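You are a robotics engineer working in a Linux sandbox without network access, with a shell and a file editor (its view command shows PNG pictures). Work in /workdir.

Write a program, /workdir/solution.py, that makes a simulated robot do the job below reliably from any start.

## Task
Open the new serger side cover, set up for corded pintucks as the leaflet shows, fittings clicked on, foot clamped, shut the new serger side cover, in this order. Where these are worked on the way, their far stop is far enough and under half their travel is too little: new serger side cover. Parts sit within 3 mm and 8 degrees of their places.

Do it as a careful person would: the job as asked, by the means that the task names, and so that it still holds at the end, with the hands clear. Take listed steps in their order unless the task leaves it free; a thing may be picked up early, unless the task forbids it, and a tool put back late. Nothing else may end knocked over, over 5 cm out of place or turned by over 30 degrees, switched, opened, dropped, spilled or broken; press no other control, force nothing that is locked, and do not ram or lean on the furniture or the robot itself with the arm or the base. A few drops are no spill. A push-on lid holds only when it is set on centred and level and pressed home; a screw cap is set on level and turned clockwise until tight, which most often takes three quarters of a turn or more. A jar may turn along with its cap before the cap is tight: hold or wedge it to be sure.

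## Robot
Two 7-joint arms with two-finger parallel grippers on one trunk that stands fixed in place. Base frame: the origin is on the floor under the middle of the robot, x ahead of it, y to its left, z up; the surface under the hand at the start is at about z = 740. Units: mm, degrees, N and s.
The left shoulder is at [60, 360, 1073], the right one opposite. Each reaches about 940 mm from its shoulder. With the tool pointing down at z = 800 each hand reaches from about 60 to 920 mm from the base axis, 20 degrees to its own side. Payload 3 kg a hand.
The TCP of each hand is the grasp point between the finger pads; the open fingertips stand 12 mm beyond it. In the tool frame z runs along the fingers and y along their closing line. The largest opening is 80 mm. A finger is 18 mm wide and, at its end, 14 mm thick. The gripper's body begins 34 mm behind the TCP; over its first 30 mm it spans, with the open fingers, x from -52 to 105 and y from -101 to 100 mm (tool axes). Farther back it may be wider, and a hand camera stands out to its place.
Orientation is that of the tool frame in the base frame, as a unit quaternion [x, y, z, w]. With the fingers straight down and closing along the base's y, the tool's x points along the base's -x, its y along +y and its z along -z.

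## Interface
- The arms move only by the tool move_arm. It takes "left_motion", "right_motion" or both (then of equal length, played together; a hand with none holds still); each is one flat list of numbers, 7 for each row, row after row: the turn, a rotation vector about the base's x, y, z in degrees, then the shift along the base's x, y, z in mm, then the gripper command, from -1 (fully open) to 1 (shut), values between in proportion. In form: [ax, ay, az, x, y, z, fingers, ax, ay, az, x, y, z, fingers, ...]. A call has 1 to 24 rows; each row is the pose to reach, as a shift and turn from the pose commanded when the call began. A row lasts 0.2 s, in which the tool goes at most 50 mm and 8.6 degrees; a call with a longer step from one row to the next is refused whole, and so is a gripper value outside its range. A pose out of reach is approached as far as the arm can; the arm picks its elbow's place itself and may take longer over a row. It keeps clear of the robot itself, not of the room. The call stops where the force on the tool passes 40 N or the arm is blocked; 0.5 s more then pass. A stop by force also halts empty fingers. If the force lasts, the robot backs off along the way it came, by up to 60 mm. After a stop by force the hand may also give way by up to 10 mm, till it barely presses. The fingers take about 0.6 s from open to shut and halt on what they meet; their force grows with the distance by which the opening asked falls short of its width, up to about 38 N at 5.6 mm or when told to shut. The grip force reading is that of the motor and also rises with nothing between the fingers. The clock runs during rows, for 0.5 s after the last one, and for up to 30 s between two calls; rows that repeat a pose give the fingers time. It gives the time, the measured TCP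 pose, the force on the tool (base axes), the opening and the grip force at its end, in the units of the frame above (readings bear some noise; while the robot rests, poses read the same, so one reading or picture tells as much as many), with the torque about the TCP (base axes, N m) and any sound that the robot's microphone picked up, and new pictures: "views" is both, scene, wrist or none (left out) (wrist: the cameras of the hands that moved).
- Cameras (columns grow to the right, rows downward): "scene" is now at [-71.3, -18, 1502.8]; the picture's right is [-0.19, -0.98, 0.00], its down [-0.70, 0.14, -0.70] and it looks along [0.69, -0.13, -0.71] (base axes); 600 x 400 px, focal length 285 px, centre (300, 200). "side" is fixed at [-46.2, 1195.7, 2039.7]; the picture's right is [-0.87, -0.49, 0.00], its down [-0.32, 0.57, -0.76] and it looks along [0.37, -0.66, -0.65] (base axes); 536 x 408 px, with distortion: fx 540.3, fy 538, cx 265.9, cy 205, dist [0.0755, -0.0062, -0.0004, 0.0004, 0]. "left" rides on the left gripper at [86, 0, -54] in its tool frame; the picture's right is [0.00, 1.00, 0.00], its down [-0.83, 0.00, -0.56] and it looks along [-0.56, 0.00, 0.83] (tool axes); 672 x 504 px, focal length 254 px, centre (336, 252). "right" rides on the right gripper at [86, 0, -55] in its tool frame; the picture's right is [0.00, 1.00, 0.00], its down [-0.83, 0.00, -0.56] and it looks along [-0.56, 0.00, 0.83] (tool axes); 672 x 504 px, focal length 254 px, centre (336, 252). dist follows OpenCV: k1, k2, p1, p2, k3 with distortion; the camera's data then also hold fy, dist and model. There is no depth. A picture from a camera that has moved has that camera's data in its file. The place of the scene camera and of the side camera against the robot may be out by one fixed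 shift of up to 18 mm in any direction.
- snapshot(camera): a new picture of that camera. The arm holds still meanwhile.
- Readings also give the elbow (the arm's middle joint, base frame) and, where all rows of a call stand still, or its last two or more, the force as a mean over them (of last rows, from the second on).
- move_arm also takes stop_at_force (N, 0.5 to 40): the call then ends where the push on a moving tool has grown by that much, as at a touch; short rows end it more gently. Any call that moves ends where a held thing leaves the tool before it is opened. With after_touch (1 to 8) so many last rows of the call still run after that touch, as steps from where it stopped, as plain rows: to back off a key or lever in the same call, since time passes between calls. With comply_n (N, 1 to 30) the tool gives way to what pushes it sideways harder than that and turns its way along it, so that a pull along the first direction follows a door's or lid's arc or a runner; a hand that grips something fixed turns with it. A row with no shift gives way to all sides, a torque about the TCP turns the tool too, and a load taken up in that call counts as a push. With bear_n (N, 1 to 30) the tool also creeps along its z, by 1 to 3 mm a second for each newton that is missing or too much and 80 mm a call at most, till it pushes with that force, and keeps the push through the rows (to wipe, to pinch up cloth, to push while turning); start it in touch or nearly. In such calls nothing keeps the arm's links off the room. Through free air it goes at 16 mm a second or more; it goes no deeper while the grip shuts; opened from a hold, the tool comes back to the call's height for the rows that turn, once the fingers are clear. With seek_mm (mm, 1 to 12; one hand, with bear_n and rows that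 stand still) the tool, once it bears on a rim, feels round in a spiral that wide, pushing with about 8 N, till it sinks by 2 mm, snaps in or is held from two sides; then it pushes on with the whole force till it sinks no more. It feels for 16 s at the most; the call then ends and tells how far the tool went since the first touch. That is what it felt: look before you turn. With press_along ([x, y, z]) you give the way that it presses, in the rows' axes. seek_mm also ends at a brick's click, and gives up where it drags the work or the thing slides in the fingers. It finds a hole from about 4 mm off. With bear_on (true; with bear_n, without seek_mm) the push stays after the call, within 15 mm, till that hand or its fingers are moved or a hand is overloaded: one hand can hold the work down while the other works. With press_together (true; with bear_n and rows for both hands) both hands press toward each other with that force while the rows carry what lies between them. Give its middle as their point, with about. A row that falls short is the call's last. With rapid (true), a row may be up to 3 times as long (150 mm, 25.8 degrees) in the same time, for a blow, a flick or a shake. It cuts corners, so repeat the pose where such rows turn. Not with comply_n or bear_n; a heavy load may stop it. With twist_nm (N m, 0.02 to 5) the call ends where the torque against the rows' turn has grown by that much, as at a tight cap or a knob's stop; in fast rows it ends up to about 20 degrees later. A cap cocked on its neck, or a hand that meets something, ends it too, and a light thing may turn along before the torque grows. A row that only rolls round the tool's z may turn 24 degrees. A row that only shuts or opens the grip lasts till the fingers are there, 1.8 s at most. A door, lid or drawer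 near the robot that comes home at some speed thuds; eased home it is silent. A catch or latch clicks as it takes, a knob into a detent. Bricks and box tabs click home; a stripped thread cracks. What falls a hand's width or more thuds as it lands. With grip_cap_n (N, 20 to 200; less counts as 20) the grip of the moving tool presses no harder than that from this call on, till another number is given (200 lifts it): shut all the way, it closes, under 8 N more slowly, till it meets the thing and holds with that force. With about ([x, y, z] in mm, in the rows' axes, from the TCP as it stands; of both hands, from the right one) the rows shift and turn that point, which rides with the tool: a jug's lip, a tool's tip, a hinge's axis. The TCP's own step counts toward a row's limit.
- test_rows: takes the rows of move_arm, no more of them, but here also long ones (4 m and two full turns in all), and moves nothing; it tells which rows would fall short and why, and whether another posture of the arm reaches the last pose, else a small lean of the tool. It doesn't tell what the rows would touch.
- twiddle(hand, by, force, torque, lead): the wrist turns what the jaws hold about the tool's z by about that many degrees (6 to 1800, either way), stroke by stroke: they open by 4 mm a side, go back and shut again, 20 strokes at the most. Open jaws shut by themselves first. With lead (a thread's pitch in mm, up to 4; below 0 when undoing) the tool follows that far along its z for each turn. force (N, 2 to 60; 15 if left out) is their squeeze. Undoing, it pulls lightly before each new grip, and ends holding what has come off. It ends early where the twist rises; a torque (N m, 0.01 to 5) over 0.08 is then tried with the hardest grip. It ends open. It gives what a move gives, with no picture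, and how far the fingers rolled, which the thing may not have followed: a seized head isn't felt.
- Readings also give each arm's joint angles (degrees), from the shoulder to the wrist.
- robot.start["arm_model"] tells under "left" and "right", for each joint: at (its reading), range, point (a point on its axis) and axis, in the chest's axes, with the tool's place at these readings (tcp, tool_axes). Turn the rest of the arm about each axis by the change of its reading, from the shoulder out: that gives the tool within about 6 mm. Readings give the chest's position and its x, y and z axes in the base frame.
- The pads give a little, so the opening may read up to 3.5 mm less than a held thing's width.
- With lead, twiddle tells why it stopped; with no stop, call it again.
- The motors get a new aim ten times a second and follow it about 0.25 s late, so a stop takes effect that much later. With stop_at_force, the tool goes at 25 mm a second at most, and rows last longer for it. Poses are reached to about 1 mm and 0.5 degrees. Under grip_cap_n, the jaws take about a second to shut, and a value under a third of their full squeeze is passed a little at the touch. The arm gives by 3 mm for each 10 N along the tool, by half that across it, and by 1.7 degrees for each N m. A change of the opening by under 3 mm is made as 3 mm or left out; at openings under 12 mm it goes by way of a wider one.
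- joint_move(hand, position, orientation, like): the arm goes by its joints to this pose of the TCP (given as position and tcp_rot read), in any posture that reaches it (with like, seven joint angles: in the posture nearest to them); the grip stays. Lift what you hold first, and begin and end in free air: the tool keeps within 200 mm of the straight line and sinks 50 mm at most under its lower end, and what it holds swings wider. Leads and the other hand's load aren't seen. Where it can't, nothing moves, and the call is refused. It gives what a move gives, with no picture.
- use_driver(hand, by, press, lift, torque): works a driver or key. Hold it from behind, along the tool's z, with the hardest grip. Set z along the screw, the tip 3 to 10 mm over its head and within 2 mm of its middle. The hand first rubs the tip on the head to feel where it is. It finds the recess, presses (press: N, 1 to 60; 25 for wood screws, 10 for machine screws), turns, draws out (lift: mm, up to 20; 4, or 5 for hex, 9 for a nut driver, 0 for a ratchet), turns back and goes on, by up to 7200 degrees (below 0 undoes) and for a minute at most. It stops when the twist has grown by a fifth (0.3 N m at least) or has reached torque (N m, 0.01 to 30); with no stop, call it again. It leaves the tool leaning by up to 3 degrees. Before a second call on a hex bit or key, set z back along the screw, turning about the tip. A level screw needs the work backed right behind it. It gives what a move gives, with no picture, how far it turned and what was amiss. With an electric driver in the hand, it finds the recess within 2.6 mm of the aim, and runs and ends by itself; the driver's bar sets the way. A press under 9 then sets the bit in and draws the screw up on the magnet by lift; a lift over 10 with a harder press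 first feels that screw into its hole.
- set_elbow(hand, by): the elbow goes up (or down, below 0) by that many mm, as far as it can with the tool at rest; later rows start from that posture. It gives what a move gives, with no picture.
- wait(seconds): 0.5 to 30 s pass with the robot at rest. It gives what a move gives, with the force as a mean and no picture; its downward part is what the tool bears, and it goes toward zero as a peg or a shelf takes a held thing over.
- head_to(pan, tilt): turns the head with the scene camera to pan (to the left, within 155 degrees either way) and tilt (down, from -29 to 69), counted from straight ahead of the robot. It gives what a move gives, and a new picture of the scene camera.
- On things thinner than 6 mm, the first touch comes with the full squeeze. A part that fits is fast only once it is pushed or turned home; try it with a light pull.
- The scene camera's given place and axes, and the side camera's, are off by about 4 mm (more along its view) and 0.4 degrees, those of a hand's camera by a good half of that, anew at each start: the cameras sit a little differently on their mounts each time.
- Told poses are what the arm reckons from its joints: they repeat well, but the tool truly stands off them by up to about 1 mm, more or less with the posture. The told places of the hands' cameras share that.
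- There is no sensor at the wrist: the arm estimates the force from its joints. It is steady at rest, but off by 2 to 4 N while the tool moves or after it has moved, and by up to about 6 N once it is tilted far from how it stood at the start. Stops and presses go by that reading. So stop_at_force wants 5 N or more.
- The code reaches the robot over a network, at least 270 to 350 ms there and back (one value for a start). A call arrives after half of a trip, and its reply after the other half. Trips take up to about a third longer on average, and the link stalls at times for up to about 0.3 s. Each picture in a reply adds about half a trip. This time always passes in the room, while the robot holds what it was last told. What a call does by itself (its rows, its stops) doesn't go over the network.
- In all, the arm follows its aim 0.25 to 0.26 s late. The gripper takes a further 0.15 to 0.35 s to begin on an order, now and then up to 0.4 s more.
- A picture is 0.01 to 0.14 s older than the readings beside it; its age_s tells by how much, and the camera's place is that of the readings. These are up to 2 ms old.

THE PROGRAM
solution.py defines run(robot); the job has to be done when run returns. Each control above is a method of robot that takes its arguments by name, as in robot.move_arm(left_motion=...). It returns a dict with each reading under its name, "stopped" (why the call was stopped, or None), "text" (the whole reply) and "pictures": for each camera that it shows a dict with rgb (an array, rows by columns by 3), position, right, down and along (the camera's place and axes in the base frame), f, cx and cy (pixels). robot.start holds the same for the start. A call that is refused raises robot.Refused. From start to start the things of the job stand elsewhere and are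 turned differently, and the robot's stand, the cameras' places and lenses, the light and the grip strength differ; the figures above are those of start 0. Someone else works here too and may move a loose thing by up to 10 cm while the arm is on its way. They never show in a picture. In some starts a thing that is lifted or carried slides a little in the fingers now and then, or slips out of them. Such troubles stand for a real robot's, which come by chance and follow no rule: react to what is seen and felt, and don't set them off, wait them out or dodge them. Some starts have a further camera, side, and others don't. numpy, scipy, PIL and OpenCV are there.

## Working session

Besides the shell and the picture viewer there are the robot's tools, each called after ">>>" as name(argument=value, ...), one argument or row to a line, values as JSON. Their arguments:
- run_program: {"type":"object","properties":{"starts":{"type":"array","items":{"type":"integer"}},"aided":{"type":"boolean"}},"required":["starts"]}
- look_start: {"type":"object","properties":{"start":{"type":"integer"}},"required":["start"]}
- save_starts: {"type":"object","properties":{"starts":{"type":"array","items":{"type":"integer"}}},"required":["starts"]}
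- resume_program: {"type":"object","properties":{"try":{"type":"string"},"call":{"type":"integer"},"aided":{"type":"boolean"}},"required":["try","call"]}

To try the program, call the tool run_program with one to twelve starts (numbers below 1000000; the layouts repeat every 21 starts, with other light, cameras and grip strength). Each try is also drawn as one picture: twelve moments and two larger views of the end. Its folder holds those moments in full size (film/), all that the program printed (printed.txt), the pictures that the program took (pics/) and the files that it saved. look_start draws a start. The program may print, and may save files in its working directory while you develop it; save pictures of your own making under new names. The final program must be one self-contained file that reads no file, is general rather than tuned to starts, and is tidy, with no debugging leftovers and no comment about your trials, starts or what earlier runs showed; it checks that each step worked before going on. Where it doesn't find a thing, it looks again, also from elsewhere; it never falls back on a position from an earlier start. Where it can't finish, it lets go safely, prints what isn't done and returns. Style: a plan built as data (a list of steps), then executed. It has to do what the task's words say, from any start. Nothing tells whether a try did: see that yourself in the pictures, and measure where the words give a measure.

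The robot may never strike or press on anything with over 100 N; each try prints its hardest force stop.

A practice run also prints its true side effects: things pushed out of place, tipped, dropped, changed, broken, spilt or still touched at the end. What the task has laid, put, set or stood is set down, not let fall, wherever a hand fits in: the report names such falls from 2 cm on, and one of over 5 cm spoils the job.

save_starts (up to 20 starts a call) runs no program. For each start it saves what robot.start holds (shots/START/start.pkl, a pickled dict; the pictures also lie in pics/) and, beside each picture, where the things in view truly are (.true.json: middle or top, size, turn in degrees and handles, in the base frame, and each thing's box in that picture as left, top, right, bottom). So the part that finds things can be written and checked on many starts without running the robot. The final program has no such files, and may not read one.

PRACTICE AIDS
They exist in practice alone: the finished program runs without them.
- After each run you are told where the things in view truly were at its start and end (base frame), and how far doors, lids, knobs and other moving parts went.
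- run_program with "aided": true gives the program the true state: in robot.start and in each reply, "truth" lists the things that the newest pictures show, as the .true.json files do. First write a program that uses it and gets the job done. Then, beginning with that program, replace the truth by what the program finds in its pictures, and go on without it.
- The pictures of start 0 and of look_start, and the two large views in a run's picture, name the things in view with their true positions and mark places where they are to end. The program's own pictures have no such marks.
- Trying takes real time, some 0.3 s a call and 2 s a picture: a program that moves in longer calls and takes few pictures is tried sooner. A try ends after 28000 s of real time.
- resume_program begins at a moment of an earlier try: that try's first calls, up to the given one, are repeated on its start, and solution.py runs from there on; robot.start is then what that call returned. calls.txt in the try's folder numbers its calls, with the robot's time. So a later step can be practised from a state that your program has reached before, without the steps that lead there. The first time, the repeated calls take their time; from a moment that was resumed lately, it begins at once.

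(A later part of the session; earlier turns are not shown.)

```bash
cd /workdir && cat src/h_bench.py src/i_stance.py
```

```text
# ---------------------------------------------------------------- what stands where

REACH = (vec(150, -1100), vec(1150, 900))
SURE = 0.62


def around(centre, radius, spacing):
    places = grid(centre[:2] - radius, centre[:2] + radius, spacing).reshape(-1, 3)
    return places[np.linalg.norm((places - centre)[:, :2], axis=1) <= radius]


def crossings(found):
    """The points in the room that matched pixels show."""
    points = [np.empty((0, 3))]
    for a, here, b, there in found:
        rays_a, rays_b = a.rays(here), b.rays(there)
        across = np.cross(rays_a, rays_b)
        good = (np.abs(passing(a, here, b, there)) < 0.6) & (np.linalg.norm(across, axis=1) > 0.15)
        depths = np.sum(np.cross(b.pose.p - a.pose.p, rays_b) * across, 1) / (np.sum(across ** 2, 1) + 1e-9)
        points.append((a.pose.p + rays_a * depths[:, None])[good & (depths > 0)])
    return np.vstack(points)


class Bench:
    """The serger, its parts and all else on the table, as last seen."""

    def __init__(self):
        kinds = {"guide": GUIDE, "foot": FOOT, "reel": REEL, "cap": CAP, "bar": BAR, "stand": STAND,
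                 **{f"holder {k}": HOLDER for k in (1, 2, 3)},
                 **{f"{colour} cone": cone_kind(colour) for colour in ("orange", "yellow", "blue")}}
        self.parts = {name: Part(name, kind) for name, kind in kinds.items()}
        self.serger, self.plate, self.cover, self.clutter, self.bare = None, None, 0.0, [], None

    def cover_frame(self, angle):
        return self.serger @ Pose(HINGE, turn(X, -angle))

    def things(self):
        """The solids of everything, by name."""
        things = {"table": [Block((*REACH[0], TABLE - 40), (*REACH[1], TABLE))], "clutter": self.clutter}
        if self.serger:
            things.update({name: [solid.moved(self.serger)] for name, solid in SERGER_BODY.items()})
            things.update({name: [solid.moved(self.cover_frame(self.cover))] for name, solid in COVER_BODY.items()})
        return {**things, **{name: part.solids() for name, part in self.parts.items() if part.pose}}

    def solids(self, *without):
        return [solid for name, solids in self.things().items() if name not in without for solid in solids]

    def named(self, *names):
        return [solid for name, solids in self.things().items() if name in names for solid in solids]

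    def lacking(self, parts):
        other = copy.copy(self)
        other.parts = {name: part for name, part in self.parts.items() if part not in parts}
        return other

    def spot_of(self, part):
        height = part.located().pose.p[2]
        if part.kind is BAR and part.pose.upright:
            return Spot(part.pose, ("mast",), 0) if height > DECK else Spot(part.pose, ("stand", "table"), 75)
        return Spot(part.pose, ("table",), 160) if height < BED - 5 else Spot(part.pose, ("bed",), 12)

    def seat(self, pin, height):
        """The spot on one of the pins, over whatever is on it already."""
        pose = self.serger @ level(*PINS[pin], height)
        below = [name for name, part in self.parts.items()
                 if not part.loose and np.linalg.norm((part.pose.p - pose.p)[:2]) < 10]
        return Spot(pose, (f"pin {pin}", "deck", *below), PIN_TOP + 10 - height)

    def free_places(self, low, high, wanted, avoid=()):
        """Places on bare table between two corners, the free ones near the wanted one first."""
        places = grid(low, high, 20).reshape(-1, 3) + TABLE * Z
        points = self.serger.at(places)
        bare = ndimage.map_coordinates(self.bare, (points[:, :2] - REACH[0]).T / 10, order=1)
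        room = clearance([*self.solids("table"), *avoid], np.c_[points + 30 * Z, 0 * bare][:, None], 110.0)
        scores = np.minimum(3 * bare, room) - 0.1 * np.linalg.norm(places[:, :2] - wanted, axis=1)
        return points[np.argsort(-scores)][:12]

    def find_serger(self, views):
        """From its red label, with its front turned any way toward the robot."""
        label, rough = Shape([LABEL]), Shape([LABEL], SERGER.edges)
        for place in likely(views, label, level(0, 0, 0), grid(*REACH, 5).reshape(-1, 3), 8):
            starts = [placed(turn(Z, yaw), place, label.middle) for yaw in range(-72, 73, 8)]
            _, pose = best_fit(views, rough, starts, (10, 10, 0, 0, 0, 5), reaches=(10, 6, 3))
            pose, shares = fit(views, SERGER, pose, (5, 5, 0, 0, 0, 2))
            if support(shares) > SURE:
                self.serger = pose
                return

    def find(self, part, views, places):
        """Looks for a part over the places, where no other one is known to be. True if it is there."""
        kind = part.kind
        if kind is BAR:
            stands = search(views, STAND.shape, STAND.attitudes(TABLE)[:6], places, STAND.leeway, [], 10)
            return any(self.fit_bar(views, stand, (0, 180)) for _, stand in stands)
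        others = [other.pose.p for other in self.parts.values() if other.pose and other is not part]
        machine = self.named(*SERGER_BODY, *COVER_BODY)
        on_bed = clearance(self.named("bed"), np.c_[places + (BED - 20) * Z, 0 * places[:, 0]][:, None]) < 0
        for height in kind.rests:
            spots = places[on_bed == (height == BED)]
            for score, pose in search(views, kind.shape, kind.attitudes(height), spots, kind.leeway, machine):
                if score > SURE and all(np.linalg.norm(pose.p - other) > 20 for other in others):
                    part.pose = pose
                    return True
        return False

    def fit_bar(self, views, stand, yaws):
        """The bar is in the wooden stand that it rises from, its arms along the stand's length."""
        starts = [stand @ level(0, 0, 10, yaw) for yaw in yaws]
        score, pose = best_fit(views, BAR_IN_STAND, starts, (0.7, 0.7, 0, 1, 1, 3), reaches=(6, 4, 3, 2, 2))
        if score > SURE:
            self.parts["bar"].pose, self.parts["stand"].pose = pose, stand
        return score > SURE

    def find_all(self, views):
        """Looks for whatever hasn't been found yet. Returns the names of what is still missing."""
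        if self.serger is None:
            self.find_serger(views)
        if self.serger is None:
            return ["serger"]
        guide = self.parts["guide"]
        for part in self.parts.values():
            areas = [(self.serger.at((0, -200, 0)), radius, 5) for radius in (560, 800)]
            if part.kind is FOOT:
                areas = [(guide.pose.p, radius, 2.5) for radius in (80, 180) if guide.pose]
            if part.pose is None and part.kind is not STAND:
                any(self.find(part, views, around(*area)) for area in areas)
        return [name for name, part in self.parts.items() if part.pose is None]

    def lies_open(self, part, view):
        """Whether a view should show the part, if it is still where it was."""
        points = part.pose.at(np.vstack([points for _, points in part.kind.shape.pieces]))
        return (view.shows(view.project(points)).mean() > 0.85 and np.linalg.norm(view.pose.p - part.pose.p) < 450 and
                in_sight(view, points.mean(0), self.solids(part.name, "table", "stand", "clutter"), 6))

    def measure(self, part, views, reaches=(12, 6, 3, 2, 2)):
        """Fits a part anew where it was last seen. False if it isn't there."""
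        if part.kind is BAR and self.spot_of(part).ground[0] == "stand":
            stand, shares = fit(views, STAND.shape, self.parts["stand"].pose, STAND.leeway, reaches=reaches)
            return support(shares) > 0.5 and self.fit_bar(views, stand, [part.pose.yaw - stand.yaw])
        leeway = (0.5, 0.5, 1, 0.5, 0.5, 5) if part.kind is BAR and part.pose.upright else part.kind.leeway
        pose, shares = fit(views, part.kind.shape, part.pose, leeway, reaches=reaches)
        if support(shares) > SURE:
            part.pose = pose
        return support(shares) > SURE

    def review(self, view):
        """Follows up the loose parts that a view no longer shows in their places. Returns their names."""
        moved = []
        for part in self.parts.values():
            if part.loose and part.pose and part.kind.is_round and self.lies_open(part, view):
                before, (colour, points) = part.pose, part.kind.shape.pieces[0]
                if view.tinted(colour, before.at(0.8 * points + 0.2 * points.mean(0))).mean() < 0.45:
                    if not (self.measure(part, [view]) or self.find(part, [view], around(before.p, 130, 4))):
                        part.pose = None
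                    if part.pose and np.linalg.norm(part.pose.p - before.p) < 6:
                        part.pose = before
                    else:
                        moved.append(part.name)
        return moved

    def find_plate(self, view):
        """Notes the serger's frame as one close view of the needle plate shows it."""
        frame, shares = fit([view], PLATE, self.serger, (2, 2, 1, 0, 0, 0.5), reaches=(5, 3, 2, 1.5))
        self.plate = frame if support(shares) > SURE else self.serger

    def map_clutter(self, views, found):
        """Maps what else stands on the table: by where no bare top is seen, and by matched pixels."""
        cells, known = grid(*REACH, 10), self.solids("table", "clutter")
        levels = TABLE + np.arange(0, 230, 12.0)
        points = cells[:, :, None] + levels[:, None] * Z
        bare, filled = np.zeros((2, *points.shape[:-1]))
        for view in views:
            free = np.uint8(view.clear)
            for solid in known:
                pixels = view.project(solid.corners())
                if pixels.min() > -5e3:
                    cv2.fillConvexPoly(free, cv2.convexHull(np.int32(pixels)), 0)
            rgb = view.raw / view.white
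            plain = (rgb.min(-1) > 0.45) & (np.ptp(rgb, axis=-1) < 0.2 * rgb.max(-1))
            pixels = view.project(points)
            bare += view.shows(pixels, plain & (free > 0))
            filled += view.shows(pixels, ~plain & (free > 0))
        table = ndimage.binary_opening((bare[..., 0] >= 2) & (bare[..., 0] > 2 * filled[..., 0]), iterations=2)
        hidden = bare[..., 0] + filled[..., 0] < 2
        top = ndimage.binary_fill_holes(ndimage.binary_closing(table | hidden, iterations=4))
        stacked = np.cumprod((filled >= 2) & (filled > 2.5 * bare), -1).sum(-1) * ndimage.binary_erosion(top)
        heights = ndimage.grey_dilation(np.where(stacked > 3, TABLE + 12.0 * stacked, 0), 3)
        spots = crossings(found)
        spots = spots[(spots[:, 2] > TABLE + 25) & (spots[:, 2] < MAST_TOP) &
                      ((spots[:, :2] > REACH[0]) & (spots[:, :2] < REACH[1])).all(1)]
        spots = spots[clearance(known, np.c_[spots, 0 * spots[:, 0]][:, None]) > 20]
        spots = spots[cKDTree(spots).query_ball_point(spots, 30, return_length=True) >= 6]
        printed = np.zeros_like(heights)
        np.maximum.at(printed, tuple(np.int32((spots[:, :2] - REACH[0]) / 10 + 0.5).T), spots[:, 2] + 25)
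        disc = np.linalg.norm(grid((-3, -3), (3, 3), 1), axis=-1) < 3.3
        beside_known = clearance(known, np.dstack([cells + (TABLE + 20) * Z, 0 * heights])[..., None, :], 60.0) < 50
        heights = np.maximum(heights * ~beside_known, ndimage.grey_dilation(printed, footprint=disc))
        self.clutter, self.bare = [Relief(cells, heights)], ndimage.distance_transform_edt(table, 10)


# ---------------------------------------------------------------- choosing how to carry a round part

ROOMY, GOOD = 12.0, 6.0
TILTS = (0, 10, -10, 20, -20, 30, -30, 40, -40, 50, -50, 60, -60)
BED_STOP = (-90, -138, BED)


class Spot:
    """A place where a part stands or is to stand, the things it rests on there, and the lift that frees it."""

    def __init__(self, pose, ground, rise, short=0.0):
        self.pose, self.ground, self.rise, self.short = pose, ground, rise, short

    def raised(self, by):
        """The same for a part that slides down the last bit by itself, where no hand fits in."""
        return Spot(self.pose.shifted(by * Z), self.ground, self.rise - by, by)


class Stance:
    """A hand at a spot: its pose, the shifts by which it comes and goes with the part, and the one without."""

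    def __init__(self, score, hand, spot, pose, loaded, empty):
        self.score, self.hand, self.spot, self.pose, self.loaded, self.empty = score, hand, spot, pose, loaded, empty


class Chooser:
    """Finds the roomiest way to carry a part, as the bench stands now."""

    def __init__(self, bench, hands):
        self.bench, self.hands = bench, hands
        self.stance, self.fixed_stance, self.ways_off = map(functools.cache, (self.stance, self.fixed_stance, self.ways_off))

    def ways_off(self, kind, spot, name):
        """Rows of shifts that free a part, the plainest first: straight up, or first aside along the table."""
        if spot.ground != ("table",):
            return [[spot.rise * Z]]
        balls, solids = carried(kind.balls, spot.pose), self.bench.solids(name, *spot.ground)
        ways = []
        for aside in [0 * Z, *rings((20, 4), (45, 4), (80, 4), (130, 4), count=12)]:
            way = [aside, aside + spot.rise * Z][not aside.any():]
            room = clearance(solids, swept(balls, shifts_along(way)), ROOMY)
            if room.min() > min(room[0], GOOD) - 1:
                ways.append((min(room[-8:].min(), GOOD) - 0.03 * np.linalg.norm(aside), way))
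        return [way for _, way in sorted(ways, key=lambda pair: -pair[0])]

    def stance(self, hand, kind, spot, tilt, name=None):
        """The roomiest stance with this tilt that the arm can take, or None. A name says that the part is there."""
        rolls = sorted(range(-170, 171, 5), key=abs)
        poses = [kind.grasp(spot.pose.p, hand.middle + roll, tilt) for roll in rolls]
        poses = [pose for pose in poses if hand.chain.spare(pose) > 2]
        if not poses:
            return None
        solids, ground = self.bench.solids(name, *spot.ground), self.bench.named(*spot.ground)
        own = hand_balls(kind.opening)
        bodies = np.array([carried(own, pose) for pose in poses])
        bounds = np.min([clearance(solids, bodies, ROOMY), 4 * clearance(ground, bodies, ROOMY),
                         [hand.chain.spare(pose) for pose in poses]], axis=0)
        out, best, least = 55.0 if spot.rise > 100 else max(55.0, spot.rise), None, 2.0
        for k in np.argsort(-bounds.round(), kind="stable"):
            if bounds[k] < least + 0.5:
                break
            pose, back = poses[k], -poses[k].R[:, 2]

            def roomiest(ways):
                found = (0.0, None)
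                for way in ways:
                    room = min(clearance(solids, swept(bodies[k], shifts_along(way)), ROOMY).min(), bounds[k],
                               hand.chain.spare(pose.shifted(way[-1])))
                    found = (room, way) if room > found[0] else found
                    if room > bounds[k] - 2:
                        break
                return found
            without, empty = roomiest([[out * Z]] * (abs(tilt) < 65) + [[out * back]] * (tilt != 0))
            if without <= least:
                continue
            ways = self.ways_off(kind, spot, name)
            with_part, loaded = roomiest(ways[:4] + [way for way in ways[4:] if tilt and
                                                     abs(wrapped(heading(way[0]) - heading(back))) < 25])
            palm = clearance(self.bench.named(name), swept(bodies[k, :len(PALM)], np.outer((0, 0.5, 1), empty[0])))
            score = min(with_part, without, 2 * palm.min())
            if score > least:
                score = min(score, hand.arm_room(solids + ground, [pose.shifted(by) for by in (*empty, 0 * Z, *loaded)]))
            if score > least:
                best, least = Stance(score, hand, spot, pose, loaded, empty[0]), score
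        return best

    def fixed_stance(self, hand, part, spot, grasp):
        """The stance in which a hand has a part at a spot by a grasp that is given in the part's frame."""
        pose, own = spot.pose @ grasp, hand_balls(part.kind.opening)
        way = [pose.backed(45), pose, pose.shifted(spot.rise * Z)]
        solids, ground = self.bench.solids(part.name, *spot.ground), self.bench.named(*spot.ground)
        score = min(ROOMY, *map(hand.chain.spare, way),
                    2 * clearance(part.kind.body, [carried(PALM, grasp.backed(by)) for by in (0, 25)]).min())
        if score > 2:
            bodies = [carried(own, step) for step in sweep(way)]
            score = min(score, clearance(solids, bodies, ROOMY).min(), ROOMY * clearance(ground, bodies, 1.0).min())
        if score > 2:
            score = min(score, hand.arm_room(solids + ground, way))
        return Stance(score, hand, spot, pose, [spot.rise * Z], way[0].p - pose.p)

    def fixed_carry(self, part, choices):
        """Stances to take and to leave a part: of the choices (grasp, spot), the first roomy one or else the best."""
        source, best = self.bench.spot_of(part), (2.0, None)
        for (grasp, spot), hand in itertools.product(choices, self.hands):
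            take = self.fixed_stance(hand, part, source, grasp)
            leave = self.fixed_stance(hand, part, spot, grasp) if take.score > best[0] else take
            if min(take.score, leave.score) > best[0]:
                best = min(take.score, leave.score), (take, leave)
            if best[0] > GOOD:
                break
        if best[1] is None:
            raise Trouble(f"no hand can take the {part.name}")
        return best[1]

    def carry(self, part, source, target):
        """The best single carry, as (score, [(stance to take it, stance to leave it)])."""
        best = (0.0, [])
        for tilt in TILTS:
            cost = 0.04 * abs(tilt)
            for hand in self.hands:
                if best[0] >= ROOMY - cost - 1:
                    return best
                leave = self.stance(hand, part.kind, target, tilt)
                if leave and leave.score - cost > best[0]:
                    take = self.stance(hand, part.kind, source, tilt, part.name)
                    if take and min(take.score, leave.score) - cost > best[0]:
                        best = min(take.score, leave.score) - cost, [(take, leave)]
        return best

    def carries(self, parts, target):
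        """The best way to bring one of the parts to the target, in one carry or by way of a stop: (score, part, legs)."""
        sources = {part: self.bench.spot_of(part) for part in parts}
        targets = [target] + [target.raised(8), target.raised(17)] * (parts[0].kind is HOLDER)
        stops = [None, Spot(self.bench.serger @ level(*BED_STOP), ("bed",), 12), *self.table_spots(parts)[:1]]
        best = (0.0, parts[0], [])
        for goal, stop, (part, source) in itertools.product(targets, stops, sources.items()):
            if best[0] >= GOOD and part is parts[0]:
                break
            if stop is None:
                score, legs = self.carry(part, source, goal)
            elif np.linalg.norm(stop.pose.p - source.pose.p) > 60:
                last = self.carry(part, stop, goal)
                first = self.carry(part, source, stop) if 0.85 * last[0] > best[0] else (0, [])
                score, legs = 0.85 * min(first[0], last[0]), first[1] + last[1]
            else:
                continue
            if score > best[0]:
                best = score, part, legs
        return best

    def table_spots(self, parts):
        """Free spots to the right of the serger, well away from the parts."""
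        away = [Post(part.pose.p, 100, 130) for part in parts]
        return [Spot(Pose(place), ("table",), 160)
                for place in self.bench.free_places((-320, -700), (260, -200), (-80, -470), away)]

    def next_move(self, parts, target):
        """The part to carry next and its legs: one of the parts, or a neighbour that has to make room for it."""
        score, part, legs = self.carries(parts, target)
        neighbours = sorted((other for other in self.bench.parts.values()
                             if other.loose and other.kind.is_round and other not in parts),
                            key=lambda other: np.linalg.norm(other.pose.p - part.pose.p))[:4]
        for group in [[other] for other in neighbours] + [neighbours] if score < GOOD / 2 and neighbours else ():
            if Chooser(self.bench.lacking(group), self.hands).carries(parts, target)[0] > score + 2:
                for other, spot in itertools.product(group, self.table_spots(parts)[:4]):
                    room, aside = self.carry(other, self.bench.spot_of(other), spot)
                    if room > GOOD / 2:
                        return other, aside
        if score <= 0:
            raise Trouble(f"no hand can bring the {part.name} to its place")
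        return part, legs
```

```bash
cd /workdir && cat src/j_work.py
```

```text
# ---------------------------------------------------------------- the moves that the steps are made of

OUTLOOKS = {
    "left": [(430, 330, 1220, -10, 8), (380, 90, 1200, 15, 22), (620, 230, 1220, 20, -20), (620, 440, 1200, -60, 10),
             (680, 300, 1200, -105, -8)],
    "right": [(430, -450, 1220, 5, 8), (380, -190, 1200, -5, 22), (660, -380, 1220, -30, -20),
              (560, -750, 1200, -20, 10), (620, -620, 1200, 60, 10), (700, -500, 1200, 105, -8)]}


class Hold:
    """A part in a hand, and how it lies in the tool's frame."""

    def __init__(self, hand, part):
        self.hand, self.part, self.gap, self.source = hand, part, hand.gap, part.pose
        self.pose = hand.pose.inverse() @ part.pose
        self.pose.p[1] -= hand.pose.local(part.pose.at(part.kind.low * Z))[1]
        part.pose = None
        self.settle(self.pose)

    def settle(self, pose):
        self.pose, self.hand.load = pose, carried(self.part.kind.balls, pose)

    def check(self):
        """Looks at the part in the fingers, and follows up any slide."""
        view, tool, shape = self.hand.look(), self.hand.pose, self.part.kind.shape
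        if self.hand.gap < self.gap / 2:
            raise Trouble(f"the {self.part.name} has slipped out of the fingers")
        still, _ = best_fit([view], shape, [tool @ self.pose], (0.4, 0.4, 0.4, 0.2, 0.2, 0.2), reaches=(3, 2))
        starts = [tool @ Pose((0, 0, 0), turn(Y, lean)) @ self.pose for lean in (0, -6, 6)]
        score, pose = best_fit([view], shape, [start.shifted(-by * Z) for start in starts for by in (0, 4, 8)],
                               (2, 0.5, 2, 0.5, 3, 0.5), axes=tool.R, reaches=(6, 4, 2, 2))
        if score > max(still + 0.2, SURE):
            self.settle(tool.inverse() @ pose)

    def tool_for(self, base, R):
        """The tool's pose, turned about as given, that stands the part upright on a point."""
        lean = np.cross(R @ self.pose.R[:, 2], Z)
        angle = math.degrees(math.asin(np.linalg.norm(lean)))
        return placed(turn(unit(lean), min(angle, 10)) @ R if angle > 1 else R, base, self.pose.p)


class Worker:
    """Both hands at the bench."""

    def __init__(self, robot):
        self.rig, self.bench, self.hold = Rig(robot), Bench(), None
        self.left, self.right, self.parts = self.rig.left, self.rig.right, self.bench.parts

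    def on_serger(self, u, v, z, azimuth, tilt, tip=PAD_TIP):
        return self.bench.serger @ placed(pointing(azimuth, tilt), vec(u, v, z), tip)

    def other(self, hand):
        return self.right if hand is self.left else self.left

    def obstacles(self, hand, *without):
        return self.bench.solids(*without) + [self.other(hand).bulk()]

    def chooser(self):
        return Chooser(self.bench, (self.right, self.left))

    def handiest(self, way):
        """The hand whose arm takes a way most easily."""
        return max((self.left, self.right), key=lambda hand: max(
            (merit for merit, *_ in hand.postures_for(self.bench.solids(), way)), default=-np.inf))

    def try_travel(self, hand, goal, then=()):
        """Goes to a pose from which the ones after it can be reached. False if there is no way."""
        solids = self.obstacles(hand)
        route = hand.plan(solids, goal, then)
        if route:
            hand.take_route(solids, route)
        return route is not None

    def park(self, hand):
        if np.linalg.norm(hand.pose.p - hand.home.p) > 10 and not self.try_travel(hand, hand.home):
            raise Trouble(f"the {hand.side} hand finds no way back")

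    def travel(self, hand, goal, then=()):
        self.park(self.other(hand))
        if not self.try_travel(hand, goal, then):
            raise Trouble(f"the {hand.side} hand finds no way")

    def open_to(self, hand, opening):
        """Sets the opening of the empty hand; at its home, if there is no room for that where it is."""
        if opening > hand.gap and clearance(self.obstacles(hand), carried(hand_balls(opening), hand.pose)) < 3:
            self.park(hand)
        if opening != hand.opening:
            hand.grip(opening)

    def look_round(self, *hands):
        """Views of the table from above."""
        views = []
        for hand in hands:
            self.open_to(hand, OPEN)
            self.park(self.other(hand))
            for *place, azimuth, tilt in OUTLOOKS[hand.side]:
                if self.try_travel(hand, Pose(place, pointing(azimuth, tilt))):
                    views.append(hand.look())
        return views

    def review(self, view):
        moved = self.bench.review(view)
        if moved:
            raise Trouble(f"no longer in its place: {', '.join(moved)}")
        return view

    def approach(self, part, take):
        """Brings the empty hand before a part, measuring it anew on the way. Returns the pose to grip it in."""
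        hand, before, views = take.hand, part.located().pose, []
        grasp = take.spot.pose.inverse() @ take.pose
        pose = before @ grasp
        entry = pose.shifted(take.empty)
        self.open_to(hand, part.kind.opening)
        self.park(self.other(hand))
        if any(self.try_travel(hand, entry.shifted(far), [entry, pose])
               for far in (take.empty + 40 * Z, 90 * Z, 1.5 * take.empty)):
            views.append(self.review(hand.look()))
        self.travel(hand, entry, [pose, *(pose.shifted(by) for by in take.loaded)])
        views.append(self.review(hand.look()))
        if not self.bench.measure(part, views[-1:]) or not self.bench.measure(part, views, (3, 2, 2)):
            part.pose = None
            raise Trouble(f"the {part.name} isn't where it was")
        if np.linalg.norm(part.pose.p - before.p) > 6:
            raise Trouble(f"the {part.name} has moved")
        return part.pose @ grasp

    @contextlib.contextmanager
    def reaching_in(self, hand, *way_out):
        """However the work inside ends, the hand opens as before and comes out, unless it has taken a part."""
        opening = hand.opening
        try:
            yield
        finally:
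            if self.hold is None:
                hand.grip(opening)
                hand.go(*(way_out or [hand.aim.backed(45)]), step=10)

    def close_on(self, hand, what, gap):
        hand.grip(0)
        if abs(hand.gap - gap) > 0.1 * gap + 2:
            raise Trouble(f"the fingers have missed the {what}")

    def take(self, hand, part, pose, gap=None):
        """Goes the last bit to a part and grips it."""
        with self.reaching_in(hand, hand.aim):
            if hand.touch(pose, 6, 9) > 3:
                raise Trouble(f"something is in the way to the {part.name}")
            self.close_on(hand, part.name, gap or part.kind.gap)
            self.hold = Hold(hand, part)

    def let_go(self, opening, *way_out):
        hand, part = self.hold.hand, self.hold.part
        part.pose, hand.load, self.hold = hand.pose @ self.hold.pose, NO_LOAD, None
        hand.grip(opening)
        hand.must_go(*way_out, step=10)

    def set_down(self, goal, height=20.0, slack=3.0):
        """Lowers the held part from over its place till it stands. Returns how high it has come to rest."""
        hand = self.hold.hand
        hand.go_exactly(goal.shifted(height * Z), step=10)
        hand.touch(goal.shifted(-slack * Z), 4 if height > 20 else 2)
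        return hand.pose.p[2] - goal.p[2]

    def feel_in(self, goal, height):
        """Feels round for the hole that the held part has missed, and lowers it to the goal."""
        hand = self.hold.hand
        hand.play([hand.aim] * 2, bear_n=10, seek_mm=5, press_along=[0, 0, -1])
        hand.aim = hand.pose
        goal = Pose((*hand.pose.p[:2], goal.p[2]), goal.R)
        if hand.pose.p[2] - goal.p[2] < height - 1.5:
            hand.touch(goal.shifted(-3 * Z))
        return hand.pose.p[2] - goal.p[2]

    def pick(self, part, take):
        pose = self.approach(part, take)
        self.take(take.hand, part, pose)
        take.hand.must_go(*[pose.shifted(by) for by in take.loaded], step=12)

    def press_on(self, hand, top):
        """Presses down with the tips of the shut fingers, from just over a pose. True if something has snapped home."""
        hand.go_exactly(top.shifted(5 * Z), step=5)
        with self.reaching_in(hand, top.shifted(25 * Z)):
            hand.touch(top.shifted(-5 * Z), 1, 5)
            return hand.press()

    def carry(self, part, take, leave, snaps=False):
        """Takes a round part by one stance and leaves it by another."""
        hand, spot = take.hand, leave.spot
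        self.pick(part, take)
        way_in = [leave.pose.shifted(by) for by in reversed(leave.loaded)]
        self.travel(hand, way_in[0], way_in[1:] + [leave.pose])
        self.hold.check()
        goal = self.hold.tool_for(spot.pose.p, leave.pose.R)
        for by in leave.loaded[:0:-1]:
            hand.must_go(goal.shifted(by), goal.shifted(leave.loaded[0]), step=12)
        on_pin = spot.ground[0] not in ("table", "bed")
        height = self.set_down(goal, spot.rise - 4 if on_pin else 10, 0 if spot.short else 3)
        if on_pin and height > 6:
            height = self.feel_in(goal, height)
        if height > 6:
            hand.go(goal.shifted(spot.rise * Z), step=10)
            raise Trouble(f"the {part.name} doesn't go down")
        snapped = snaps and hand.press()
        self.let_go(part.kind.opening, hand.pose.shifted(leave.empty))
        self.confirm(hand, part, spot.pose.shifted(-spot.short * Z))
        return snapped

    def confirm(self, hand, part, place, tolerance=4.0):
        """Looks whether a part that has just been let go stands at a place; if need be, again from higher up."""
        for _ in range(2):
            part.pose = place
            if self.bench.measure(part, [hand.look()]) and np.linalg.norm(part.pose.p - place.p) < tolerance:
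                return
            part.pose = place
            self.try_travel(hand, hand.aim.shifted(50 * Z))
        part.pose = None
        raise Trouble(f"the {part.name} doesn't stand where it was put")

    def recover(self):
        """After a trouble: frees the hands, and finds again what has been lost sight of."""
        if self.hold:
            hand, part, source = self.hold.hand, self.hold.part, self.hold.source
            if hand.gap > self.hold.gap / 2 and part.kind is BAR:
                return
            if hand.gap > self.hold.gap / 2:
                goal = source @ self.hold.pose.inverse()
                self.travel(hand, goal.shifted(80 * Z), [goal])
                self.set_down(goal)
                self.let_go(part.kind.opening, goal.backed(55))
                part.pose = source
            hand.load, self.hold = NO_LOAD, None
        if self.bench.serger and any(part.pose is None for part in self.parts.values()):
            self.bench.find_all(self.look_round(self.left, self.right))
```

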